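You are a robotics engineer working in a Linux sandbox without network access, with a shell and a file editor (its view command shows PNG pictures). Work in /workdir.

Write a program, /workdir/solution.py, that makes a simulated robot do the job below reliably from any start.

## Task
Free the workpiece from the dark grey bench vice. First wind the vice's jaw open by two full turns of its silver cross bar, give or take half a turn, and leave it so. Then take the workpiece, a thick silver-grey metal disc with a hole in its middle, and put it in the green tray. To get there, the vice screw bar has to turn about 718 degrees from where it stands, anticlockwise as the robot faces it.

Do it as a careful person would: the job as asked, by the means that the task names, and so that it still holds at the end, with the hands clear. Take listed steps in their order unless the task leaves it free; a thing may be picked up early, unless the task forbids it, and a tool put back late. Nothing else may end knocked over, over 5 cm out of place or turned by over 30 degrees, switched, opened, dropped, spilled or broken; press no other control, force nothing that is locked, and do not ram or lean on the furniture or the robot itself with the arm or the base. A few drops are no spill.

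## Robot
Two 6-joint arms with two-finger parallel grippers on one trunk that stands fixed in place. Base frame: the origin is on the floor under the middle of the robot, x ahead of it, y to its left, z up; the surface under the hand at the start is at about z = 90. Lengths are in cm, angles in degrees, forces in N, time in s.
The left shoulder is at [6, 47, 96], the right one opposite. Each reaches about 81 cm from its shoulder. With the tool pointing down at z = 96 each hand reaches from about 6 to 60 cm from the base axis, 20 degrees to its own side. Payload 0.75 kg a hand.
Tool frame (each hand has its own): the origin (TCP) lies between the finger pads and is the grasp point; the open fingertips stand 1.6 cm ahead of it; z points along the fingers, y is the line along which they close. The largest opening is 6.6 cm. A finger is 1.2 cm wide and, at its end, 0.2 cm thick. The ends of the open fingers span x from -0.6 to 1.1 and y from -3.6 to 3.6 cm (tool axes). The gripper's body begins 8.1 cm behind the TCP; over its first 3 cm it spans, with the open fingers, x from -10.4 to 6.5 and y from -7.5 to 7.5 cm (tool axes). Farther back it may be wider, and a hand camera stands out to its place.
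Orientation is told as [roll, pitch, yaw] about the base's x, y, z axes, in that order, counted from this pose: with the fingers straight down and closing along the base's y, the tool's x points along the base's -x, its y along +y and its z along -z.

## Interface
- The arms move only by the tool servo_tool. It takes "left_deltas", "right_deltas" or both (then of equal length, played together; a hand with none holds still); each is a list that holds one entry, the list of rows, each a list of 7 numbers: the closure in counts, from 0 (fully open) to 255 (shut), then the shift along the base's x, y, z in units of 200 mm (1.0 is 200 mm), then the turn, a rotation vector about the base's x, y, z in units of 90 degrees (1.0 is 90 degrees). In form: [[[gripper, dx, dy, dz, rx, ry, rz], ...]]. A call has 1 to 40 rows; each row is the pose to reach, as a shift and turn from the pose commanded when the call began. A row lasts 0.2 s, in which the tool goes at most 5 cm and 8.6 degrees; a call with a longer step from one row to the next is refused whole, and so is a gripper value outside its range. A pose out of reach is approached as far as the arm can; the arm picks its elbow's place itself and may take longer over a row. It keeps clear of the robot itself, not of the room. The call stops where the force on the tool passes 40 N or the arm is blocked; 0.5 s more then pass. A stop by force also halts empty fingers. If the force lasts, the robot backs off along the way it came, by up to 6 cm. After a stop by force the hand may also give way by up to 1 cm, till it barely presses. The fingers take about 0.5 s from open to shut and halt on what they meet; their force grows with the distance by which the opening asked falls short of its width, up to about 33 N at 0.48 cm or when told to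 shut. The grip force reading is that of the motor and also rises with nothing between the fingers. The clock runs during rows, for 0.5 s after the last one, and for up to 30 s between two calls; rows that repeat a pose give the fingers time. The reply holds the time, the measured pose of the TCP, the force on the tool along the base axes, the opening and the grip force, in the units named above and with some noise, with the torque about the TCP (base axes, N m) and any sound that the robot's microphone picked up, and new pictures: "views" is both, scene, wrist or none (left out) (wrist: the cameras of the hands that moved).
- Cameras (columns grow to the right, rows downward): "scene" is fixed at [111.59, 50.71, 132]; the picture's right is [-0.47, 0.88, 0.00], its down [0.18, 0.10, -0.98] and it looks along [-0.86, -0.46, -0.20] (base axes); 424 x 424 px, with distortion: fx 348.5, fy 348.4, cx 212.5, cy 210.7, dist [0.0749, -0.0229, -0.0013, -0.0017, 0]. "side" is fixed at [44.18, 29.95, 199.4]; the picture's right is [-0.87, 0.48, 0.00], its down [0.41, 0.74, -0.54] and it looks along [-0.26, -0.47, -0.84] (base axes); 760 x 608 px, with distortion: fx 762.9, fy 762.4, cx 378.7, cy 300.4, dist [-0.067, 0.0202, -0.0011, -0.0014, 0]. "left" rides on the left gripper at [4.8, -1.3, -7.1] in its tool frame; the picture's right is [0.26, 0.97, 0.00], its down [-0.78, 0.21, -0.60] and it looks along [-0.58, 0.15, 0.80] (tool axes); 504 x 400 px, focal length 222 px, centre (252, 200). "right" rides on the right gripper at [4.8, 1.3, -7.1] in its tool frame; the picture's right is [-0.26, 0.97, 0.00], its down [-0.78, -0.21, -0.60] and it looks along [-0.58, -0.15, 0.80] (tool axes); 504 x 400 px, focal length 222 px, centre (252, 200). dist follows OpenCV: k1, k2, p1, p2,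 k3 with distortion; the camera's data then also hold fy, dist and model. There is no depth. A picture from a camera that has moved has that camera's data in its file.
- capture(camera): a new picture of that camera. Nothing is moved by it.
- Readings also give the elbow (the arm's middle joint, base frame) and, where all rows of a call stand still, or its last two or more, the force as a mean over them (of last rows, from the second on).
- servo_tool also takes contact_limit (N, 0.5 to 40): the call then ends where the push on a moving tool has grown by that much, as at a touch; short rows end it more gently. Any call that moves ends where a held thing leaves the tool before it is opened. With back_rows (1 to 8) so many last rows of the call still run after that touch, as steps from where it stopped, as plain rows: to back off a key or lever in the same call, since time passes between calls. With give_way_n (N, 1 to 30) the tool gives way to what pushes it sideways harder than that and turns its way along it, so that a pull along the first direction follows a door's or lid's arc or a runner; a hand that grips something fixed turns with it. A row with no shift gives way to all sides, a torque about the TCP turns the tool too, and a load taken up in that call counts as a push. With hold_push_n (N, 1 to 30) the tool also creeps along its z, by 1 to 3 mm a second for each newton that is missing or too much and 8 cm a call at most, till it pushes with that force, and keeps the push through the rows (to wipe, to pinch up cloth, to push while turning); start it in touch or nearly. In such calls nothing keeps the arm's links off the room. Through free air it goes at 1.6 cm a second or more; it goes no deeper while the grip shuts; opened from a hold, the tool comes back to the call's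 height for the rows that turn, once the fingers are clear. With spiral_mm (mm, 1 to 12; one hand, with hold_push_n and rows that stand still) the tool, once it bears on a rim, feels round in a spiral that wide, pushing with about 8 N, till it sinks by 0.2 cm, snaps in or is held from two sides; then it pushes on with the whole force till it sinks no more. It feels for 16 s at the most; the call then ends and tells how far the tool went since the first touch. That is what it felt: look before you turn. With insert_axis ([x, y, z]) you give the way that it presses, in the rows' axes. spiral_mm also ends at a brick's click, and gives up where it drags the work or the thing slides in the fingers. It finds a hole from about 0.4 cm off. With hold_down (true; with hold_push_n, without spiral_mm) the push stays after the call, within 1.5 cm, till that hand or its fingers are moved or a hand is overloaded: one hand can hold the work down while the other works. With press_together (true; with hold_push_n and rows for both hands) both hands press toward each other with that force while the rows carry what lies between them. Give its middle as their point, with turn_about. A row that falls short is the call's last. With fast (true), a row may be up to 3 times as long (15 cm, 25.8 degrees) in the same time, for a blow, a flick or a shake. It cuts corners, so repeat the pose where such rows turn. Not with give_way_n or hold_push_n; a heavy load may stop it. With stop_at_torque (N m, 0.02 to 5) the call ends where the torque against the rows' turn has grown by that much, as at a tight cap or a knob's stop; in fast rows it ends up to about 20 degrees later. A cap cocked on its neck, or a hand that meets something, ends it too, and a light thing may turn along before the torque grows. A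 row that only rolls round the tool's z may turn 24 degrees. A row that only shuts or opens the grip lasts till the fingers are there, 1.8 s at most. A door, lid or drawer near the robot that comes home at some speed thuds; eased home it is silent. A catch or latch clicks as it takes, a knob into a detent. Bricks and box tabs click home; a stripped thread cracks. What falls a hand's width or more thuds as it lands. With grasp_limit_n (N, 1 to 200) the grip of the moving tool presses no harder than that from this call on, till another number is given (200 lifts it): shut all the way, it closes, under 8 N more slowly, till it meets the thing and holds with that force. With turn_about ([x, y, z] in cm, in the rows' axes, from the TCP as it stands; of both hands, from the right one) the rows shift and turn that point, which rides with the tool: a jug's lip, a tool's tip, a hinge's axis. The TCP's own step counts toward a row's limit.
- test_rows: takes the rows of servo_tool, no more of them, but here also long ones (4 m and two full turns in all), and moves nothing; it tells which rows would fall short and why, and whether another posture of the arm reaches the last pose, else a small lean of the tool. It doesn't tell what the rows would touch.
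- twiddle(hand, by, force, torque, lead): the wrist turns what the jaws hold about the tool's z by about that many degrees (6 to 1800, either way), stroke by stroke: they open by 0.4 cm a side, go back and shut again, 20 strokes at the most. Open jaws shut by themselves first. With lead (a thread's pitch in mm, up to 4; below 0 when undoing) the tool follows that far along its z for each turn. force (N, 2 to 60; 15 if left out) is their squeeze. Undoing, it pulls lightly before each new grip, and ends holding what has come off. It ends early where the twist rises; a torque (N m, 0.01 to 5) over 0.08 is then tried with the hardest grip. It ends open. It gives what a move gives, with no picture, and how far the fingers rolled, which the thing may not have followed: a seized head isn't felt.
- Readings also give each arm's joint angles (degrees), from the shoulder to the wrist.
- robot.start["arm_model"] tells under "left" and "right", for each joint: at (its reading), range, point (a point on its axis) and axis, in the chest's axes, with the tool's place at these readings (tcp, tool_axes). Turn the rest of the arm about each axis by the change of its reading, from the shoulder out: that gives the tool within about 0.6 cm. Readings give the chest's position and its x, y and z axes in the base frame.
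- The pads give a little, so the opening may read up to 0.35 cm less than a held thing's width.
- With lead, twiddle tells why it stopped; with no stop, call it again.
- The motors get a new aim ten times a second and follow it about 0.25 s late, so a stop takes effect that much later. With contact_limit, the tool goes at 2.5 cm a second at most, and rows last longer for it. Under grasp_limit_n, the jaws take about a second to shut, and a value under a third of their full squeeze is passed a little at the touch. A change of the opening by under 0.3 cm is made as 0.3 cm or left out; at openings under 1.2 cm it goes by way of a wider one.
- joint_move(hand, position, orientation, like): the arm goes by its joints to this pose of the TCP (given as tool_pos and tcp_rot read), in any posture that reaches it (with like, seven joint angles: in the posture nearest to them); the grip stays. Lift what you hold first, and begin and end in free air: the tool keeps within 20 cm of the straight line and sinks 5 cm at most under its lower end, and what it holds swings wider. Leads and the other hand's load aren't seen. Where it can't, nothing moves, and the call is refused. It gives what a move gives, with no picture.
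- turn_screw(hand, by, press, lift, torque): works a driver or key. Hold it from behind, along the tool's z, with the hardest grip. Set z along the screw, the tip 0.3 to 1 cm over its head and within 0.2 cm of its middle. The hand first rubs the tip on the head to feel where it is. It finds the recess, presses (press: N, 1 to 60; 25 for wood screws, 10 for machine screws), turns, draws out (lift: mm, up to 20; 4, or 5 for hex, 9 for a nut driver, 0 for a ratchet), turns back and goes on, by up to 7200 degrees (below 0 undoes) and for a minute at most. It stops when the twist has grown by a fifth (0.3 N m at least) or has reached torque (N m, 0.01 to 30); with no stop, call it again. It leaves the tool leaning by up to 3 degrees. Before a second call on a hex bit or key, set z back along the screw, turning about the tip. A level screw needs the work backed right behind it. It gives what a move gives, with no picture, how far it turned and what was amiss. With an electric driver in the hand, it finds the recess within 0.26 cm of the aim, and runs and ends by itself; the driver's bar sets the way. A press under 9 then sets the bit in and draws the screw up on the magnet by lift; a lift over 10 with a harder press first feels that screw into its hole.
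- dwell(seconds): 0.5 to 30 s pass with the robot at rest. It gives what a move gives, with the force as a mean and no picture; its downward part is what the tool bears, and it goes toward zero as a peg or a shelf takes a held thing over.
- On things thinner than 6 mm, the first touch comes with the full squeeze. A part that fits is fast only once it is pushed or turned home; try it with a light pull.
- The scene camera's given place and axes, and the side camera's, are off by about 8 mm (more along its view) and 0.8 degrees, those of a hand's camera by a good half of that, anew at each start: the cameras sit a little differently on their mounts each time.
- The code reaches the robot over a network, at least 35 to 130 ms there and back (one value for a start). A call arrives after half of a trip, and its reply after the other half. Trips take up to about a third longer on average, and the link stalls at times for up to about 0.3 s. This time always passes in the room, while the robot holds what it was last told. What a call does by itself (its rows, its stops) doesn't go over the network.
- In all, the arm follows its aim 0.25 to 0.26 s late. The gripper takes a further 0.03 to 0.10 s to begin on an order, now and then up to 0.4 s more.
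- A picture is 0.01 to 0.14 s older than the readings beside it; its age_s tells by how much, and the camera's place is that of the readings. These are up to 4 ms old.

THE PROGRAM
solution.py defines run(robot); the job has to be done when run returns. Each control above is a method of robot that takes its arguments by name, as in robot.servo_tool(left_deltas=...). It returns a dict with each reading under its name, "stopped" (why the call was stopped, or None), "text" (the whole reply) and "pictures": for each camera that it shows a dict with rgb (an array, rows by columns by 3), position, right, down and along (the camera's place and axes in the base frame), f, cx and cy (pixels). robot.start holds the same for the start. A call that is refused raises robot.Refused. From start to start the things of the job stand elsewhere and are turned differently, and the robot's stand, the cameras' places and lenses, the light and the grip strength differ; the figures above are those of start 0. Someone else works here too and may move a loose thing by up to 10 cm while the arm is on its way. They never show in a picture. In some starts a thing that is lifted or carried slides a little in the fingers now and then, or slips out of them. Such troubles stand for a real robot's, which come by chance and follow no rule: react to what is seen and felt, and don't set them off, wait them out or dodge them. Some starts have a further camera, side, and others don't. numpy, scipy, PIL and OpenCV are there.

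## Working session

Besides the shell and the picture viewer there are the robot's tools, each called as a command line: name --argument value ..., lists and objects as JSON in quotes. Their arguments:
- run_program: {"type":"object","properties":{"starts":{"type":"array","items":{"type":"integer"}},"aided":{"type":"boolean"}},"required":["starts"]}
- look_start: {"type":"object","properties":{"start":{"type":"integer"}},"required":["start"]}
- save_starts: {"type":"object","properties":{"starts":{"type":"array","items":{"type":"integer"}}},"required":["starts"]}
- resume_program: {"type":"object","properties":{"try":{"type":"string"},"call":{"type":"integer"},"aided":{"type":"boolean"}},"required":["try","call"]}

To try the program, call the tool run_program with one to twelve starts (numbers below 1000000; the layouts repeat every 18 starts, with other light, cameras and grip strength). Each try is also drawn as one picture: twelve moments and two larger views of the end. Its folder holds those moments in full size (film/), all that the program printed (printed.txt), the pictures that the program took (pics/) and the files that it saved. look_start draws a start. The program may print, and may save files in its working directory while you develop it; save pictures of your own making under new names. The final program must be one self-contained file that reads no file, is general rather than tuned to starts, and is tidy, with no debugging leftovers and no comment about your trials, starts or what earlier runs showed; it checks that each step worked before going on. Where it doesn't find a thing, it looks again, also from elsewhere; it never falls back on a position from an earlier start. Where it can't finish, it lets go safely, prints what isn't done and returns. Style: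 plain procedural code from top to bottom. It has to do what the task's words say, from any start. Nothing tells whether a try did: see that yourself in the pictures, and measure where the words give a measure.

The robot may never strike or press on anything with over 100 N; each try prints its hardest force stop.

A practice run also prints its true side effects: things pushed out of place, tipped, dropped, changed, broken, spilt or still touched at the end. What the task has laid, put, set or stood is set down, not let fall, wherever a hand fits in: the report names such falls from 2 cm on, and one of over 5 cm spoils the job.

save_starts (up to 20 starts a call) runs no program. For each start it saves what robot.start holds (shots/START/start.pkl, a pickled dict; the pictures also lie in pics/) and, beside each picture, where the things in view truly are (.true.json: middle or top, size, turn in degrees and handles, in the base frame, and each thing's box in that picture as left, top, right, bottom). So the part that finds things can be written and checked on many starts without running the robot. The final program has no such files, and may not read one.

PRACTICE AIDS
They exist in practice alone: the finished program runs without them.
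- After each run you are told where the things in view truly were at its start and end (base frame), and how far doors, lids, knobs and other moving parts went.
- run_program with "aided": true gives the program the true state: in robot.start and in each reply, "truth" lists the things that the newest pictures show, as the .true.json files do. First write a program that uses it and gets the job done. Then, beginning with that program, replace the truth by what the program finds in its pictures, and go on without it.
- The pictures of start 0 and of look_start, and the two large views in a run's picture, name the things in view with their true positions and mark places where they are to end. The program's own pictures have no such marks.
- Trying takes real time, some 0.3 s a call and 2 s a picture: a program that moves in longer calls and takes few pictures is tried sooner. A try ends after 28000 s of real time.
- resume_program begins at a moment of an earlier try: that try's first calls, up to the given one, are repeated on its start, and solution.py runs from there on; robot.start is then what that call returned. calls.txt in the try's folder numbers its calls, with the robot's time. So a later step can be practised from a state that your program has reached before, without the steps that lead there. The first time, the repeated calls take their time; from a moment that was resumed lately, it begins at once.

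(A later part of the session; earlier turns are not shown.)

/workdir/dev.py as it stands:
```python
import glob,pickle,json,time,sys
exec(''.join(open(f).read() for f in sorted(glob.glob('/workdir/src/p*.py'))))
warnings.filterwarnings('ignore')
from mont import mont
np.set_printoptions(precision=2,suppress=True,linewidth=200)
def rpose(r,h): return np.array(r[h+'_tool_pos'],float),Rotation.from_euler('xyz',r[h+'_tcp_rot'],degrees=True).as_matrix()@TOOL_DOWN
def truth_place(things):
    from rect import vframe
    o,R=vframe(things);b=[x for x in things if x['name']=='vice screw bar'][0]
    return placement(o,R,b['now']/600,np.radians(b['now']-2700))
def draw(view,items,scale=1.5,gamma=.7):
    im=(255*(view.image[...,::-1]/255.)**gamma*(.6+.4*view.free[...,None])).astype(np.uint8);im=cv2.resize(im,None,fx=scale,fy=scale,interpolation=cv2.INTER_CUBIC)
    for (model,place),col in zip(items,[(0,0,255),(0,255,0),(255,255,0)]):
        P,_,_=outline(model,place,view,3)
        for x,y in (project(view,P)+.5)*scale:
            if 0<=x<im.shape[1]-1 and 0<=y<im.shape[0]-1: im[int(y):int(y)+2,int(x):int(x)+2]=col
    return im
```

run_program --starts '[0,1,2,3,5,6,7,8,9,10,11,12]'

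```text
start 0: the program ran to its end; ended at 277 s after 236 calls; force stops 0; side effects: none; picture: runs/009_start0/film.png
truly, at the start (base frame, cm): vice screw bar middle [22.6, -18.4, 95.8], turned to 2701.7 degrees (shut 0.0, open 4680.0); seal carrier middle [29.1, -25.5, 99.3], turned -135.0 degrees; green weighing tray middle [42.4, -39.6, 90.8], turned -135.0 degrees; vice jaw middle [28.2, -23.9, 97.3], slid to 4.5 (shut 0.0, open 8.0); ink pad middle [51.2, -54.8, 90.8], turned -135.0 degrees; job card middle [65.1, -48.1, 90.0], turned -131.0 degrees
truly, at the end (base frame, cm): vice screw bar middle [21.8, -17.5, 95.8], turned to 3420.3 degrees (shut 0.0, open 4680.0); seal carrier middle [42.5, -40.6, 91.0], turned -141.0 degrees; green weighing tray middle [41.9, -40.2, 90.8], turned -135.0 degrees; vice jaw middle [27.3, -23.1, 97.3], slid to 5.7 (shut 0.0, open 8.0); ink pad middle [51.2, -54.8, 90.8], turned -135.0 degrees; job card middle [65.1, -48.1, 90.0], turned -131.0 degrees; rubber stamp middle [61.5, -65.8, 93.9], turned -125.0 degrees
truly, parts that move: vice screw bar turns from 0 (shut) to 4680 (open) degrees: 2701.7 at the start, 2701.7 to 3420.3 on the way, 3420.3 at the end; vice jaw slides from 0 (shut) to 80 (open) mm: 45 at the start, 45 to 57 on the way, 57 at the end
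gap 4.5 1.18 719
tray [-16.9   0.9   0. ] disc (array([3.4, 0.5, 8.6]), np.float64(0.75), array([-0.02, -0.  ,  1.  ]))
pick failed
tray [-16.8   1.2   0. ] disc (array([3.4, 0.5, 8.6]), np.float64(0.69), array([-0.03, -0.03,  1.  ]))
set down True
tray [-16.8   1.7   0. ] disc (array([-17.6,   1.7,   0.1]), np.float64(0.77), array([-0.  ,  0.02,  1.  ]))

start 1: the program ran to its end; ended at 283 s after 221 calls; force stops 0; side effects: none; picture: runs/009_start1/film.png
truly, at the start (base frame, cm): vice screw bar middle [19.1, -7.8, 95.8], turned to 2701.7 degrees (shut 0.0, open 4680.0); seal carrier middle [25.5, -14.9, 99.3], turned -135.0 degrees; green weighing tray middle [38.9, -29.0, 90.8], turned -135.0 degrees; ink pad middle [47.7, -44.2, 90.8], turned -135.0 degrees; vice jaw middle [24.6, -13.3, 97.3], slid to 4.5 (shut 0.0, open 8.0); rubber stamp middle [58.0, -55.2, 93.9], turned -125.0 degrees; job card middle [61.5, -37.5, 90.0], turned -131.0 degrees
truly, at the end (base frame, cm): vice screw bar middle [18.2, -6.9, 95.8], turned to 3420.2 degrees (shut 0.0, open 4680.0); seal carrier middle [39.0, -30.3, 91.0], turned -136.0 degrees; green weighing tray middle [38.9, -29.0, 90.8], turned -135.0 degrees; ink pad middle [47.7, -44.2, 90.8], turned -135.0 degrees; rubber stamp middle [58.0, -55.2, 93.9], turned -125.0 degrees; vice jaw middle [23.8, -12.5, 97.3], slid to 5.7 (shut 0.0, open 8.0); job card middle [61.5, -37.5, 90.0], turned -131.0 degrees
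truly, parts that move: vice screw bar turns from 0 (shut) to 4680 (open) degrees: 2701.7 at the start, 2701.7 to 3420.2 on the way, 3420.2 at the end; vice jaw slides from 0 (shut) to 80 (open) mm: 45 at the start, 45 to 57 on the way, 57 at the end
gap 4.51 1.2 719
tray [-16.9   0.9   0. ] disc (array([3.4, 0.6, 8.6]), np.float64(0.71), array([-0.02, -0.  ,  1.  ]))
STOP 214 stopped in row 1 (right hand): the held thing left the tool; the commanded pose is now the measured 
pick failed
tray [-16.9   1.    0. ] disc (array([3.1, 0.4, 8.6]), np.float64(0.7), array([-0.02, -0.  ,  1.  ]))
set down True
tray [-17.    0.9   0. ] disc (array([-17.9,   1.8,   0.1]), np.float64(0.75), array([-0.01,  0.02,  1.  ]))

start 2: the program ran to its end; ended at 239 s after 191 calls; force stops 0; side effects: none; picture: runs/009_start2/film.png
truly, at the start (base frame, cm): vice screw bar middle [26.1, -7.8, 95.8], turned to 2701.7 degrees (shut 0.0, open 4680.0); seal carrier middle [32.6, -14.9, 99.3], turned -135.0 degrees; green weighing tray middle [46.0, -29.0, 90.8], turned -135.0 degrees; vice jaw middle [31.7, -13.3, 97.3], slid to 4.5 (shut 0.0, open 8.0); ink pad middle [54.8, -44.2, 90.8], turned -135.0 degrees
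truly, at the end (base frame, cm): vice screw bar middle [25.3, -6.9, 95.8], turned to 3420.9 degrees (shut 0.0, open 4680.0); seal carrier middle [46.7, -30.1, 91.0], turned -127.0 degrees; green weighing tray middle [46.0, -29.0, 90.8], turned -135.0 degrees; ink pad middle [54.8, -44.2, 90.8], turned -135.0 degrees; vice jaw middle [30.9, -12.5, 97.3], slid to 5.7 (shut 0.0, open 8.0); rubber stamp middle [65.1, -55.2, 93.9], turned -125.0 degrees
truly, parts that move: vice screw bar turns from 0 (shut) to 4680 (open) degrees: 2701.7 at the start, 2701.7 to 3420.9 on the way, 3420.9 at the end; vice jaw slides from 0 (shut) to 80 (open) mm: 45 at the start, 45 to 57 on the way, 57 at the end
gap 4.48 1.2 719
tray [-16.8   0.9   0. ] disc (array([3.4, 0.5, 8.6]), np.float64(0.71), array([-0.  , -0.03,  1.  ]))
STOP 234 stopped in row 1 (right hand): the held thing left the tool; the commanded pose is now the measured 
set down False
tray [-16.7   0.9   0. ] disc (array([-18.2,   1.2,   0. ]), np.float64(0.8), array([-0.01,  0.01,  1.  ]))

start 3: the program ran to its end; ended at 243 s after 197 calls; force stops 0; side effects: none; picture: runs/009_start3/film.png
truly, at the start (base frame, cm): vice screw bar middle [19.1, -7.8, 95.8], turned to 2701.7 degrees (shut 0.0, open 4680.0); seal carrier middle [25.5, -14.9, 99.3], turned -135.0 degrees; green weighing tray middle [38.9, -29.0, 90.8], turned -135.0 degrees; vice jaw middle [24.6, -13.3, 97.3], slid to 4.5 (shut 0.0, open 8.0); ink pad middle [47.7, -44.2, 90.8], turned -135.0 degrees
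truly, at the end (base frame, cm): vice screw bar middle [18.2, -6.9, 95.8], turned to 3420.2 degrees (shut 0.0, open 4680.0); seal carrier middle [38.7, -30.2, 91.0], turned -136.0 degrees; green weighing tray middle [38.2, -29.7, 90.8], turned -135.0 degrees; ink pad middle [47.7, -44.2, 90.8], turned -135.0 degrees; rubber stamp middle [58.0, -55.2, 93.9], turned -125.0 degrees; vice jaw middle [23.8, -12.5, 97.3], slid to 5.7 (shut 0.0, open 8.0); job card middle [61.5, -37.5, 90.0], turned -131.0 degrees
truly, parts that move: vice screw bar turns from 0 (shut) to 4680 (open) degrees: 2701.7 at the start, 2701.7 to 3420.2 on the way, 3420.2 at the end; vice jaw slides from 0 (shut) to 80 (open) mm: 45 at the start, 45 to 57 on the way, 57 at the end
gap 4.54 1.18 719
tray [-16.9   1.    0. ] disc (array([3.4, 0.5, 8.6]), np.float64(0.78), array([-0.02,  0.  ,  1.  ]))
set down True
tray [-16.7   2.    0. ] disc (array([-17.6,   2. ,   0. ]), np.float64(0.83), array([-0.01,  0.01,  1.  ]))

start 5: the program ran to its end; ended at 252 s after 203 calls; force stops 0; side effects: none; picture: runs/009_start5/film.png
truly, at the start (base frame, cm): vice screw bar middle [26.1, -7.8, 95.8], turned to 2701.7 degrees (shut 0.0, open 4680.0); seal carrier middle [32.6, -14.9, 99.3], turned -135.0 degrees; green weighing tray middle [46.0, -29.0, 90.8], turned -135.0 degrees; vice jaw middle [31.7, -13.3, 97.3], slid to 4.5 (shut 0.0, open 8.0); ink pad middle [54.8, -44.2, 90.8], turned -135.0 degrees
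truly, at the end (base frame, cm): vice screw bar middle [25.3, -6.9, 95.8], turned to 3421.1 degrees (shut 0.0, open 4680.0); seal carrier middle [45.7, -30.5, 91.0], turned -139.0 degrees; green weighing tray middle [45.2, -29.8, 90.8], turned -135.0 degrees; ink pad middle [54.8, -44.2, 90.8], turned -135.0 degrees; vice jaw middle [30.9, -12.5, 97.3], slid to 5.7 (shut 0.0, open 8.0); rubber stamp middle [65.1, -55.2, 93.9], turned -125.0 degrees
truly, parts that move: vice screw bar turns from 0 (shut) to 4680 (open) degrees: 2701.7 at the start, 2701.7 to 3421.1 on the way, 3421.1 at the end; vice jaw slides from 0 (shut) to 80 (open) mm: 45 at the start, 45 to 57 on the way, 57 at the end
gap 4.5 1.19 719
tray [-16.7   1.    0. ] disc (array([3.4, 0.5, 8.6]), np.float64(0.73), array([-0.02,  0.02,  1.  ]))
set down True
tray [-16.8   2.1   0. ] disc (array([-17.8,   2.3,   0. ]), np.float64(0.8), array([-0.,  0.,  1.]))

start 6: the program ran to its end; ended at 245 s after 194 calls; force stops 0; side effects: none; picture: runs/009_start6/film.png
truly, at the start (base frame, cm): vice screw bar middle [19.1, -14.8, 95.8], turned to 2701.7 degrees (shut 0.0, open 4680.0); seal carrier middle [25.5, -22.0, 99.3], turned -135.0 degrees; green weighing tray middle [38.9, -36.1, 90.8], turned -135.0 degrees; vice jaw middle [24.6, -20.4, 97.3], slid to 4.5 (shut 0.0, open 8.0); ink pad middle [47.7, -51.2, 90.8], turned -135.0 degrees; job card middle [61.5, -44.5, 90.0], turned -131.0 degrees
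truly, at the end (base frame, cm): vice screw bar middle [18.2, -14.0, 95.8], turned to 3420.7 degrees (shut 0.0, open 4680.0); seal carrier middle [39.0, -37.0, 91.0], turned -135.0 degrees; green weighing tray middle [38.4, -36.6, 90.8], turned -135.0 degrees; ink pad middle [47.7, -51.2, 90.8], turned -135.0 degrees; vice jaw middle [23.8, -19.5, 97.3], slid to 5.7 (shut 0.0, open 8.0); rubber stamp middle [58.0, -62.2, 93.9], turned -125.0 degrees; job card middle [61.5, -44.5, 90.0], turned -131.0 degrees
truly, parts that move: vice screw bar turns from 0 (shut) to 4680 (open) degrees: 2701.7 at the start, 2701.7 to 3420.7 on the way, 3420.7 at the end; vice jaw slides from 0 (shut) to 80 (open) mm: 45 at the start, 45 to 57 on the way, 57 at the end
gap 4.5 1.21 719
tray [-16.8   1.2   0. ] disc (array([3.4, 0.5, 8.6]), np.float64(0.8), array([-0.03,  0.01,  1.  ]))
set down True
tray [-17.    1.8   0. ] disc (array([-17.6,   1.7,   0. ]), np.float64(0.79), array([-0.01,  0.02,  1.  ]))

start 7: the program ran to its end; ended at 252 s after 206 calls; force stops 0; side effects: none; picture: runs/009_start7/film.png
truly, at the start (base frame, cm): vice screw bar middle [22.6, -11.3, 95.8], turned to 2701.7 degrees (shut 0.0, open 4680.0); seal carrier middle [29.1, -18.5, 99.3], turned -135.0 degrees; green weighing tray middle [42.4, -32.5, 90.8], turned -135.0 degrees; vice jaw middle [28.2, -16.9, 97.3], slid to 4.5 (shut 0.0, open 8.0); ink pad middle [51.2, -47.7, 90.8], turned -135.0 degrees
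truly, at the end (base frame, cm): vice screw bar middle [21.8, -10.4, 95.8], turned to 3420.1 degrees (shut 0.0, open 4680.0); seal carrier middle [42.4, -33.9, 91.0], turned -134.0 degrees; green weighing tray middle [41.7, -33.3, 90.8], turned -135.0 degrees; ink pad middle [51.2, -47.7, 90.8], turned -135.0 degrees; vice jaw middle [27.3, -16.0, 97.3], slid to 5.7 (shut 0.0, open 8.0); rubber stamp middle [61.5, -58.7, 93.9], turned -125.0 degrees; job card middle [65.1, -41.0, 90.0], turned -131.0 degrees
truly, parts that move: vice screw bar turns from 0 (shut) to 4680 (open) degrees: 2701.7 at the start, 2701.7 to 3420.1 on the way, 3420.1 at the end; vice jaw slides from 0 (shut) to 80 (open) mm: 45 at the start, 45 to 57 on the way, 57 at the end
gap 4.51 1.18 718
tray [-17.2   1.1   0. ] disc (array([3.4, 0.5, 8.6]), np.float64(0.75), array([-0.02,  0.01,  1.  ]))
set down True
tray [-16.8   2.1   0. ] disc (array([-17.9,   2. ,   0. ]), np.float64(0.75), array([-0.01,  0.02,  1.  ]))

start 8: the program ran to its end; ended at 247 s after 201 calls; force stops 0; side effects: none; picture: runs/009_start8/film.png
truly, at the start (base frame, cm): vice screw bar middle [22.6, -11.3, 95.8], turned to 2701.7 degrees (shut 0.0, open 4680.0); seal carrier middle [29.1, -18.5, 99.3], turned -135.0 degrees; green weighing tray middle [42.4, -32.5, 90.8], turned -135.0 degrees; ink pad middle [51.2, -47.7, 90.8], turned -135.0 degrees; vice jaw middle [28.2, -16.9, 97.3], slid to 4.5 (shut 0.0, open 8.0); rubber stamp middle [61.5, -58.7, 93.9], turned -125.0 degrees; job card middle [65.1, -41.0, 90.0], turned -131.0 degrees
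truly, at the end (base frame, cm): vice screw bar middle [21.8, -10.4, 95.8], turned to 3420.6 degrees (shut 0.0, open 4680.0); seal carrier middle [42.2, -33.7, 91.0], turned -141.0 degrees; green weighing tray middle [41.7, -33.2, 90.8], turned -135.0 degrees; ink pad middle [51.2, -47.7, 90.8], turned -135.0 degrees; vice jaw middle [27.3, -16.0, 97.3], slid to 5.7 (shut 0.0, open 8.0); rubber stamp middle [61.5, -58.7, 93.9], turned -125.0 degrees; job card middle [65.1, -41.0, 90.0], turned -131.0 degrees
truly, parts that move: vice screw bar turns from 0 (shut) to 4680 (open) degrees: 2701.7 at the start, 2701.7 to 3420.6 on the way, 3420.6 at the end; vice jaw slides from 0 (shut) to 80 (open) mm: 45 at the start, 45 to 57 on the way, 57 at the end
gap 4.5 1.21 719
tray [-16.8   0.9   0. ] disc (array([3.4, 0.5, 8.6]), np.float64(0.74), array([-0.01, -0.  ,  1.  ]))
set down True
tray [-16.9   2.    0. ] disc (array([-17.5,   2. ,   0. ]), np.float64(0.78), array([-0.01,  0.  ,  1.  ]))

start 9: the program ran to its end; ended at 244 s after 207 calls; force stops 0; side effects: none; picture: runs/009_start9/film.png
truly, at the start (base frame, cm): vice screw bar middle [29.7, -11.3, 95.8], turned to 2701.7 degrees (shut 0.0, open 4680.0); seal carrier middle [36.1, -18.5, 99.3], turned -135.0 degrees; green weighing tray middle [49.5, -32.5, 90.8], turned -135.0 degrees; vice jaw middle [35.2, -16.9, 97.3], slid to 4.5 (shut 0.0, open 8.0); ink pad middle [58.3, -47.7, 90.8], turned -135.0 degrees
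truly, at the end (base frame, cm): vice screw bar middle [28.8, -10.4, 95.8], turned to 3421.4 degrees (shut 0.0, open 4680.0); seal carrier middle [49.7, -33.5, 91.0], turned -136.0 degrees; green weighing tray middle [49.1, -32.9, 90.8], turned -135.0 degrees; vice jaw middle [34.4, -16.0, 97.3], slid to 5.7 (shut 0.0, open 8.0); ink pad middle [58.3, -47.7, 90.8], turned -135.0 degrees
truly, parts that move: vice screw bar turns from 0 (shut) to 4680 (open) degrees: 2701.7 at the start, 2701.7 to 3421.4 on the way, 3421.4 at the end; vice jaw slides from 0 (shut) to 80 (open) mm: 45 at the start, 45 to 57 on the way, 57 at the end
gap 4.49 1.18 720
tray [-16.6   1.1   0. ] disc (array([3.4, 0.5, 8.6]), np.float64(0.81), array([-0.03,  0.01,  1.  ]))
set down True
tray [-16.7   1.4   0. ] disc (array([-17.6,   1.6,   0. ]), np.float64(0.83), array([-0.01, -0.01,  1.  ]))

start 10: the program ran to its end; ended at 254 s after 215 calls; force stops 0; side effects: none; picture: runs/009_start10/film.png
truly, at the start (base frame, cm): vice screw bar middle [29.7, -11.3, 95.8], turned to 2701.7 degrees (shut 0.0, open 4680.0); seal carrier middle [36.2, -18.5, 99.3], turned -135.0 degrees; green weighing tray middle [49.5, -32.5, 90.8], turned -135.0 degrees; vice jaw middle [35.3, -16.9, 97.3], slid to 4.5 (shut 0.0, open 8.0); ink pad middle [58.3, -47.7, 90.8], turned -135.0 degrees
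truly, at the end (base frame, cm): vice screw bar middle [28.8, -10.4, 95.8], turned to 3420.3 degrees (shut 0.0, open 4680.0); seal carrier middle [50.3, -33.2, 91.0], turned -135.0 degrees; green weighing tray middle [49.6, -32.5, 90.8], turned -135.0 degrees; vice jaw middle [34.4, -16.0, 97.3], slid to 5.7 (shut 0.0, open 8.0); ink pad middle [58.3, -47.7, 90.8], turned -135.0 degrees
truly, parts that move: vice screw bar turns from 0 (shut) to 4680 (open) degrees: 2701.7 at the start, 2701.7 to 3420.3 on the way, 3420.3 at the end; vice jaw slides from 0 (shut) to 80 (open) mm: 45 at the start, 45 to 57 on the way, 57 at the end
gap 4.5 1.18 719
tray [-17.    0.9   0. ] disc (array([3.4, 0.5, 8.6]), np.float64(0.74), array([-0.03, -0.01,  1.  ]))
set down True
tray [-17.    0.6   0. ] disc (array([-18.1,   0.8,   0. ]), np.float64(0.78), array([-0.01,  0.02,  1.  ]))

start 11: the program ran to its end; ended at 246 s after 207 calls; force stops 0; side effects: none; picture: runs/009_start11/film.png
truly, at the start (base frame, cm): vice screw bar middle [26.1, -14.8, 95.8], turned to 2701.7 degrees (shut 0.0, open 4680.0); seal carrier middle [32.6, -22.0, 99.3], turned -135.0 degrees; green weighing tray middle [46.0, -36.1, 90.8], turned -135.0 degrees; vice jaw middle [31.7, -20.4, 97.3], slid to 4.5 (shut 0.0, open 8.0); ink pad middle [54.8, -51.2, 90.8], turned -135.0 degrees
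truly, at the end (base frame, cm): vice screw bar middle [25.3, -14.0, 95.8], turned to 3420.2 degrees (shut 0.0, open 4680.0); seal carrier middle [46.7, -36.9, 91.0], turned -136.0 degrees; green weighing tray middle [46.0, -36.2, 90.8], turned -135.0 degrees; vice jaw middle [30.9, -19.6, 97.3], slid to 5.7 (shut 0.0, open 8.0); ink pad middle [54.8, -51.2, 90.8], turned -135.0 degrees
truly, parts that move: vice screw bar turns from 0 (shut) to 4680 (open) degrees: 2701.7 at the start, 2701.7 to 3420.2 on the way, 3420.2 at the end; vice jaw slides from 0 (shut) to 80 (open) mm: 45 at the start, 45 to 57 on the way, 57 at the end
gap 4.53 1.19 718
tray [-17.   1.   0.] disc (array([3.4, 0.5, 8.6]), np.float64(0.71), array([-0.02, -0.01,  1.  ]))
set down True
tray [-16.8   1.2   0. ] disc (array([-17.9,   1.1,   0. ]), np.float64(0.79), array([0.  , 0.01, 1.  ]))

start 12: the program ran to its end; ended at 248 s after 211 calls; force stops 0; side effects: none; picture: runs/009_start12/film.png
truly, at the start (base frame, cm): vice screw bar middle [19.1, -14.8, 95.8], turned to 2701.7 degrees (shut 0.0, open 4680.0); seal carrier middle [25.5, -22.0, 99.3], turned -135.0 degrees; green weighing tray middle [38.9, -36.1, 90.8], turned -135.0 degrees; vice jaw middle [24.6, -20.4, 97.3], slid to 4.5 (shut 0.0, open 8.0); ink pad middle [47.7, -51.2, 90.8], turned -135.0 degrees; job card middle [61.5, -44.5, 90.0], turned -131.0 degrees
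truly, at the end (base frame, cm): vice screw bar middle [18.2, -14.0, 95.8], turned to 3420.3 degrees (shut 0.0, open 4680.0); seal carrier middle [38.9, -37.0, 91.0], turned -134.0 degrees; green weighing tray middle [38.4, -36.6, 90.8], turned -135.0 degrees; ink pad middle [47.7, -51.2, 90.8], turned -135.0 degrees; vice jaw middle [23.8, -19.6, 97.3], slid to 5.7 (shut 0.0, open 8.0); rubber stamp middle [58.0, -62.2, 93.9], turned -125.0 degrees; job card middle [61.5, -44.5, 90.0], turned -131.0 degrees
truly, parts that move: vice screw bar turns from 0 (shut) to 4680 (open) degrees: 2701.7 at the start, 2701.7 to 3420.3 on the way, 3420.3 at the end; vice jaw slides from 0 (shut) to 80 (open) mm: 45 at the start, 45 to 57 on the way, 57 at the end
gap 4.51 1.17 719
tray [-16.8   0.8   0. ] disc (array([3.4, 0.5, 8.6]), np.float64(0.77), array([-0.01,  0.  ,  1.  ]))
set down True
tray [-16.8   1.6   0. ] disc (array([-17.6,   1.7,   0. ]), np.float64(0.76), array([0.  , 0.01, 1.  ]))
```

```bash
cd /workdir; echo S0; python3 ana.py 0 c 196 232 | grep -v -e capture; python3 ana.py 0 | tail -16 | cut -c1-150; echo S1;  python3 ana.py 1 c 203 220 | grep -v -e capture -e fit; echo S2; python3 ana.py 2 c 212 240| grep -v -e capture -e fit; echo S5;  python3 ana.py 5 c 228 255| grep -v -e capture -e fit
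```

```text
S0
197 fit
198 l 0 cmd [2.2  0.01 1.44] [50.  1. -1.] got [ 2.13 -0.02  1.62] z 98.34 F [-11.  11.  -7.] T [-0.1 -0.2 -0.3] w 6.59 
199 l 0 cmd [ 0.35  0.02 11.81] [ 0. -9. -1.] got [ 0.33  0.47 11.49] z 109.83 F [-1.  3. -8.] T [-0.1  0.2  0.3] w 6.59 
200 joint_move
201 r 0 cmd [ 21.73 -15.71  -3.23] [  1.   1. -46.] got [ 21.75 -15.53  -3.48] z 114.12 F [ -2.  13. -12.] T [ 0.1 -0.1  0. ] w 6.59 
203 fit
204 r 0 cmd [-3.66  0.02 -2.87] [-1. -0. -0.] got [-3.32 -0.81 -3.18] z 110.94 F [  2. -15.   9.] T [ 0.3  0.1 -0. ] w 6.59 
205 r 0 cmd [-0.33  0.83  0.31] [-1. -0.  0.] got [-0.4   0.84  0.3 ] z 111.24 F [  0. -15.   9.] T [ 0.4  0.1 -0.1] w 6.59 
207 fit
208 r 0 cmd [-20.04   0.26  -1.04] [ 0. -9.  0.] got [-19.96   0.9   -0.83] z 110.41 F [ 10.  13. -13.] T [-0.2  0.3 -0.1] w 6.59 
210 fit
211 r 0 cmd [21.23 -1.23 -0.35] [ 1.  2. -0.] got [20.82 -1.58 -0.71] z 109.7 F [ -1. -14.   8.] T [ 0.3 -0.2  0.1] w 6.59 
213 fit
214 r 0 cmd [-1.84  1.11 -3.94] [-1. -2.  0.] got [-1.56  1.07 -3.69] z 106.01 F [ -2. -14.   6.] T [0.3 0.1 0. ] w 6.59 
216 fit
217 r 0 cmd [-0.08  0.01 -0.95] [-0. -0.  0.] got [-0.15  0.13 -0.96] z 105.05 F [ -1. -14.   7.] T [0.3 0.1 0. ] w 6.59 
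218 r 0 cmd [-0.01 -0.11 -0.94] [-0.  0.  0.] got [-0.04 -0.13 -0.87] z 104.18 F [ -2. -13.   6.] T [ 0.3 -0.   0. ] w 6.59 
219 r 0 cmd [-0.05  0.03 -1.02] [0. 0. 0.] got [ 0.01  0.13 -0.84] z 103.34 F [ -1. -10.   6.] T [0.3 0.  0. ] w 6.59 
220 r 0 cmd [-0.15 -0.09 -1.13] [ 0. -0. -0.] got [-0.09  0.02 -0.93] z 102.41 F [ 0. -7.  6.] T [0.3 0.1 0. ] w 6.59 
222 fit
223 r 0 cmd [-0.01 -0.04 -0.63] [ 1. -0. -0.] got [-0.04 -0.07 -0.31] z 102.1 F [-1. -3.  8.] T [ 0.3 -0.1  0. ] w 6.59 
224 r 0 cmd [ 0.02 -0.   -0.95] [ 0. -0.  0.] got [ 0.02  0.02 -0.94] z 101.16 F [-0. -3.  7.] T [ 0.3 -0.   0. ] w 6.59 
225 r 0 cmd [-0.01 -0.06 -0.65] [-0. -0.  0.] got [-0.04 -0.1  -0.6 ] z 100.56 F [-1. -3.  8.] T [ 0.3 -0.2  0. ] w 6.59 
227 fit
228 r 0 cmd [-0.14  0.    1.06] [ 0. -0.  0.] got [-0.06  0.31  0.33] z 100.89 F [ 2. 11. -7.] T [-0.3  0.1 -0. ] w 6.59 
229 r 0 cmd [-0.23 -0.31  1.79] [-1.  0. -0.] got [-0.21 -0.36  1.65] z 102.54 F [ 2. 10. -9.] T [-0.3 -0.1 -0. ] w 6.59 
230 r 0 cmd [-0.16  0.05  1.2 ] [-0. -0. -0.] got [-0.28 -0.05  0.87] z 103.41 F [ 2.  4. -9.] T [-0.3  0.2  0. ] w 6.59 
231 r 0 cmd [-0.03  0.1   1.39] [-1.  0. -0.] got [-0.01 -0.03  1.12] z 104.53 F [ 1.  1. -9.] T [-0.3  0.  -0. ] w 6.59 
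 45  203 r m0.64 b0.36 M 349 dR[-0.2  0.3 -0.2] dt[0.1 0.1 0.1] gap5.65 bar  720 exp  720 true    0 tcp[-5.6  0.  18.1] roll   55
 46  207 r m0.68 b0.45 M 385 dR[ 0.3 -0.3  0.1] dt[-0.1 -0.1 -0.1] gap5.71 bar  719 exp  720 true    0 tcp[-9.2  0.1 15.2] roll  -78
 47  210 r m0.73 b0.00 M 160 dR[ 0.7  1.7 -0.4] dt[ 0.3 -0.2 -0.1] gap5.68 bar  719 exp  719 true    0 tcp[-29.5   0.8  14.5] roll  177
 48  213 r m0.65 b0.30 M 400 dR[-0.3 -1.6  0.2] dt[-0.2  0.2  0.1] gap5.68 bar  717 exp  719 true    0 tcp[-8.4 -0.5 13.8] roll -178
 49  216 r m0.72 b0.45 M 489 dR[-0.3 -0.   0.2] dt[0. 0. 0.] gap5.68 bar  719 exp  717 true    0 tcp[-10.    0.5  10.1] roll -179
 50  222 r m0.75 b0.36 M 546 dR[-0.1 -0.1  0.2] dt[-0.  0. -0.] gap5.68 bar  720 exp  719 true    0 tcp[-10.2   0.6   6.5] roll  178
 51  227 r m0.74 b0.00 M 521 dR[ 0.1 -0.   0. ] dt[-0. -0. -0.] gap5.68 bar  720 exp  720 true    0 tcp[-10.3   0.5   4.7] roll -178
 52  236 r m0.72 b0.00 M 160 dR[ 0.7  1.6 -0.6] dt[ 0.3 -0.3  0. ] gap5.68 bar  720 exp  720 true    0 tcp[-29.6   0.3  14.6] roll  176
 53  238 r m0.72 b0.00 M 159 dR[0.  0.2 0. ] dt[ 0.1 -0.  -0. ] gap5.68 bar  720 exp  720 true    0 tcp[-29.6   0.4  14.7] roll  176
 54  241 r m0.65 b0.33 M 401 dR[-0.5 -1.5  0.2] dt[-0.3  0.2  0.1] gap5.68 bar  720 exp  720 true    0 tcp[-8.1 -0.7 13.8] roll -179
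 55  244 r m0.72 b0.37 M 490 dR[-0.2 -0.1  0.2] dt[-0.   0.1  0. ] gap5.68 bar  719 exp  720 true    0 tcp[-10.    0.6  10.1] roll -176
 56  251 r m0.75 b0.36 M 555 dR[-0.1 -0.1  0.2] dt[-0.   0.  -0.1] gap5.68 bar  720 exp  719 true    0 tcp[-10.3   0.5   6.3] roll -178
 57  256 r m0.73 b0.00 M 520 dR[ 0.1 -0.1  0.1] dt[ 0. -0. -0.] gap5.68 bar  720 exp  720 true    0 tcp[-10.2   0.5   4.7] roll  180
 58  268 r m0.59 b0.00 M 119 dR[ 0.3  0.1 -0.5] dt[-0.2 -0.2 -0.2] gap5.68 bar  720 exp  720 true    0 tcp[-31.    1.4  10.2] roll  177
 59  294 r m0.71 b0.00 M 151 dR[0.4 1.5 0.2] dt[ 0.4 -0.2  0.2] gap5.68 bar  720 exp  720 true    0 tcp[-29.9   0.1  14.4] roll -179
 60  296 r m0.71 b0.00 M 151 dR[0.1 0.1 0. ] dt[ 0.  -0.  -0.1] gap5.68 bar  720 exp  720 true    0 tcp[-29.9   0.2  14.5] roll -180
S1
205 r 0 cmd [-0.   -0.01 -0.57] [0. 0. 0.] got [-0.01 -0.04 -0.38] z 101.8 F [-0. -2.  7.] T [0.3 0.  0. ] w 6.6 
206 r 0 cmd [ 0.    0.02 -0.76] [-0.  0.  0.] got [-0.02  0.08 -0.85] z 100.95 F [-1. -1.  6.] T [ 0.2 -0.   0. ] w 6.6 
207 r 0 cmd [ 0.02 -0.06 -0.49] [-0. -0.  0.] got [ 0.01 -0.08 -0.51] z 100.44 F [ 0. -3.  6.] T [ 0.3 -0.  -0. ] w 6.6 
210 r 255 cmd [0. 0. 0.] [0. 0. 0.] got [ 0.02  0.05 -0.14] z 100.3 F [-1. -4.  9.] T [ 0.2 -0.1  0.1] w 4.52 
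211 r 255 cmd [-0.14  0.01  1.09] [-0. -0. -0.] got [-0.08  0.25  0.29] z 100.59 F [-3. 12. -9.] T [-0.3 -0.1 -0. ] w 4.52 
212 r 255 cmd [-0.2  -0.23  1.9 ] [-1. -0. -0.] got [-0.23 -0.32  1.39] z 101.98 F [-0.  7. -9.] T [-0.3  0.1 -0. ] w 4.52 
213 r 255 cmd [-0.11  0.1   1.6 ] [-1.  0. -0.] got [ 0.01 -0.1   1.3 ] z 103.28 F [  1.   1. -10.] T [-0.3 -0.2 -0. ] w 4.52 
214 r 255 cmd [-0.27  0.21  1.4 ] [-0.  0.  0.] got [-0.23  0.17  1.44] z 104.72 F [-0. -2.  2.] T [ 0.1 -0.1  0. ] w 0.0 stopped in row 1 (right hand): the held 
215 r 0 cmd [0. 0. 0.] [0. 0. 0.] got [ 0.06  0.01 -0.01] z 104.71 F [ 0. -2.  2.] T [0.2 0.1 0. ] w 6.6 
216 r 0 cmd [0.   0.   1.06] [0. 0. 0.] got [-0.01  0.16  0.64] z 105.35 F [-1. 10. -8.] T [-0.3  0.1  0. ] w 6.6 
217 r 0 cmd [-18.54   0.56   4.67] [-0. -0. -0.] got [-18.34   0.49   5.11] z 110.46 F [  6.  15. -10.] T [-0.2  0.2 -0.1] w 6.6 
S2
212 r 0 cmd [-0.08  0.01 -0.53] [-0.  0. -0.] got [-0.05 -0.02 -0.5 ] z 100.7 F [ 1. -3.  7.] T [ 0.5 -0.1  0. ] w 6.59 
215 r 255 cmd [0. 0. 0.] [0. 0. 0.] got [-0.04  0.03 -0.19] z 100.51 F [-1.  4.  3.] T [-0.2 -0.  -0. ] w 4.51 
216 r 255 cmd [-0.14  0.01  1.1 ] [-0. -0.  0.] got [-0.08  0.13  0.21] z 100.72 F [-0. 10. -9.] T [-0.4  0.1 -0.1] w 4.51 
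217 r 255 cmd [-0.2  -0.11  1.99] [-1. -0.  0.] got [-0.14 -0.14  1.56] z 102.28 F [-0.  6. -9.] T [-0.4  0.1 -0.1] w 4.51 
218 r 255 cmd [-0.2   0.04  1.53] [-1. -0. -0.] got [-0.21 -0.11  1.14] z 103.42 F [ 1.  1. -9.] T [-0.4  0.1 -0.1] w 4.51 
219 r 255 cmd [-0.13  0.16  1.5 ] [-1.  0. -0.] got [-0.12  0.04  1.37] z 104.79 F [ -0.  -0. -10.] T [-0.4 -0.  -0. ] w 4.49 
220 r 255 cmd [-0.15  0.13  1.23] [-0.  0.  0.] got [-0.2   0.1   1.27] z 106.06 F [  1.  -0. -10.] T [-0.4  0.  -0.1] w 4.49 
221 r 255 cmd [-5.03  0.37  0.  ] [0. 0. 0.] got [-5.21  0.21  0.2 ] z 106.26 F [-0. -7. -4.] T [-0.5  0.2 -0.1] w 4.49 
222 r 255 cmd [-4.85  0.53 -0.2 ] [0. 0. 0.] got [-4.7   0.82  0.24] z 106.5 F [ 2.  7. -9.] T [-0.5 -0.  -0.1] w 4.49 
223 r 255 cmd [-5.19  0.08 -0.44] [0. 0. 0.] got [-5.08  0.33  0.4 ] z 106.9 F [  7.  16. -11.] T [-0.4  0.  -0.1] w 4.49 
224 r 255 cmd [-5.15  0.13 -0.84] [ 1.  0. -0.] got [-5.07  0.05 -0.69] z 106.21 F [  9.  19. -10.] T [-0.4  0.1 -0. ] w 4.49 
227 r 255 cmd [-0.19 -0.2  -2.38] [ 0. -1. -1.] got [-0.42 -0.2  -1.89] z 104.32 F [-1. -4.  6.] T [ 0.4 -0.1  0. ] w 4.49 
228 r 255 cmd [ 0.05 -0.21 -2.88] [ 0. -0.  0.] got [ 0.01 -0.19 -2.98] z 101.34 F [-3. -3.  6.] T [ 0.4 -0.1  0. ] w 4.49 
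229 r 255 cmd [-0.14 -0.22 -2.28] [ 0. -0.  0.] got [-0.04 -0.2  -2.24] z 99.1 F [-2. -4.  7.] T [ 0.4 -0.1  0. ] w 4.49 
231 r 255 cmd [-0.05 -0.07 -2.52] [ 0.  0. -0.] got [-0.06 -0.11 -2.63] z 96.47 F [-1. -4.  7.] T [ 0.3 -0.2  0. ] w 4.49 
232 r 255 cmd [-0.03 -0.04 -2.41] [-0.  0. -0.] got [-0.13 -0.03 -2.48] z 93.99 F [-2. -2.  6.] T [ 0.3 -0.2  0. ] w 4.47 
234 r 255 cmd [ 0.19 -0.08 -0.35] [0. 0. 0.] got [ 0.07  0.14 -0.47] z 93.52 F [ 5. 10. -4.] T [-0.3  0.2 -0. ] w 0.0 stopped in row 1 (right hand): the held 
235 r 0 cmd [0. 0. 0.] [0. 0. 0.] got [ 0.   -0.06  0.  ] z 93.52 F [ 1.  1. -2.] T [-0.3  0.3 -0. ] w 6.57 
236 r 0 cmd [0.   0.   2.47] [0. 0. 0.] got [-0.02  0.04  1.35] z 94.87 F [ 1.  4. -8.] T [-0.3  0.1 -0. ] w 6.57 
237 r 0 cmd [ 0.02 -0.04  3.58] [-1.  0. -0.] got [-0.07 -0.14  3.29] z 98.16 F [ 0.  2. -8.] T [-0.3  0.2 -0. ] w 6.57 
238 r 0 cmd [0.09 0.11 2.76] [-0.  0. -0.] got [ 0.   -0.03  2.73] z 100.89 F [ 1.  0. -9.] T [-0.3  0.2 -0. ] w 6.57 
239 r 0 cmd [0.09 0.13 2.5 ] [-0.  0.  0.] got [0.07 0.1  2.58] z 103.47 F [ -0.   1. -10.] T [-0.4  0.2 -0. ] w 6.57 
S5
229 r 255 cmd [-0.27  0.04 -2.3 ] [-2.  0.  0.] got [-0.45 -0.26 -2.56] z 103.57 F [ -4. -11.   6.] T [ 0.2 -0.2  0. ] w 4.5 
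230 r 255 cmd [-0.09  0.34 -2.04] [-1.  0. -0.] got [-0.23  0.36 -2.98] z 100.59 F [-10. -19.   3.] T [ 0.3 -0.1  0. ] w 4.5 
231 r 255 cmd [-0.13  0.01 -1.37] [-1.  1.  0.] got [-0.09  0.02 -1.31] z 99.28 F [-11. -18.   4.] T [ 0.3 -0.2 -0. ] w 4.5 
233 r 255 cmd [ 0.07  0.06 -2.53] [ 0. -0.  0.] got [ 0.11  0.29 -2.15] z 97.13 F [ -7. -15.   3.] T [ 0.3 -0.2  0. ] w 4.5 
234 r 255 cmd [ 0.03 -0.16 -2.91] [ 1. -0.  0.] got [ 0.01 -0.07 -1.65] z 95.48 F [-1. -3.  6.] T [ 0.3 -0.1  0.1] w 4.5 
235 r 255 cmd [ 0.02 -0.09 -1.26] [ 1. -1. -0.] got [-0.01 -0.02 -1.46] z 94.02 F [1. 3. 3.] T [0.1 0.1 0.1] w 4.5 
237 r 255 cmd [-0.05 -0.06 -0.35] [0. 0. 0.] got [-0.04 -0.08 -0.25] z 93.77 F [-1. -1.  5.] T [ 0.4 -0.1  0.2] w 4.5 
238 r 255 cmd [-0.03 -0.02 -0.35] [0. 0. 0.] got [-0.04 -0.07 -0.3 ] z 93.47 F [-1. -3.  6.] T [ 0.4 -0.1  0.1] w 4.5 
239 r 255 cmd [-0.01  0.02 -0.35] [0. 0. 0.] got [ 0.   -0.03 -0.27] z 93.2 F [-1. -2.  7.] T [ 0.4 -0.1  0.1] w 4.5 
240 r 255 cmd [-0.01  0.04 -0.35] [0. 0. 0.] got [ 0.01  0.04 -0.4 ] z 92.8 F [-1. -2.  5.] T [ 0.3 -0.1  0.1] w 4.5 
241 r 255 cmd [-0.01  0.02 -0.35] [0. 0. 0.] got [ 0.    0.   -0.22] z 92.58 F [-3. -6. 12.] T [ 0.6 -0.1  0.1] w 4.5 
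242 r 255 cmd [-0.01  0.02 -0.35] [0. 0. 0.] got [-0.02 -0.02 -0.03] z 92.55 F [ -6. -10.  18.] T [ 0.5 -0.1  0.2] w 4.5 
243 r 255 cmd [-0.    0.03 -0.35] [0. 0. 0.] got [-0.04 -0.02 -0.14] z 92.41 F [-6. -9. 19.] T [ 0.5 -0.1  0.2] w 4.52 
244 r 255 cmd [ 0.02  0.05 -0.35] [0. 0. 0.] got [ 0.01 -0.04 -0.1 ] z 92.31 F [-5. -8. 21.] T [ 0.7 -0.2  0.2] w 4.5 
245 r 255 cmd [0.   0.   0.71] [0. 0. 0.] got [0.   0.   0.01] z 92.32 F [0. 0. 8.] T [-0.3  0.4  0.1] w 4.5 
246 r 0 cmd [0. 0. 0.] [0. 0. 0.] got [ 0.02  0.02 -0.01] z 92.31 F [-1. -2.  9.] T [-0.1  0.1 -0. ] w 6.57 
247 r 0 cmd [0.   0.   2.29] [0. 0. 0.] got [0.17 0.4  0.87] z 93.18 F [ 3.  8. -6.] T [-0.3  0.1 -0.1] w 6.59 
248 r 0 cmd [-0.17 -0.4   3.7 ] [-2.  1. -0.] got [-0.27 -0.45  2.75] z 95.93 F [ 0. -0. -8.] T [-0.4  0.1 -0.1] w 6.59 
249 r 0 cmd [0.1  0.06 3.24] [-1.  1.  0.] got [-0.03 -0.08  3.28] z 99.21 F [-1.  1. -8.] T [-0.3  0.2 -0. ] w 6.59 
250 r 0 cmd [0.13 0.14 2.24] [-0.  0.  0.] got [0.02 0.04 2.23] z 101.44 F [-0. -0. -8.] T [-0.2  0.3 -0. ] w 6.59 
251 r 0 cmd [0.11 0.11 2.3 ] [-0. -0.  0.] got [ 0.04 -0.    2.34] z 103.78 F [ 0.  0. -8.] T [-0.2  0.3 -0.1] w 6.59 
252 r 0 cmd [0.06 0.11 2.24] [ 0. -0. -0.] got [0.04 0.07 2.51] z 106.29 F [ 1.  3. -9.] T [-0.2  0.3 -0. ] w 6.59 
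253 r 0 cmd [ 2.26 -0.89  3.98] [ 1. -0.  0.] got [ 2.25 -0.58  5.22] z 111.51 F [  8.  18. -12.] T [-0.2  0.2 -0.1] w 6.59 
```

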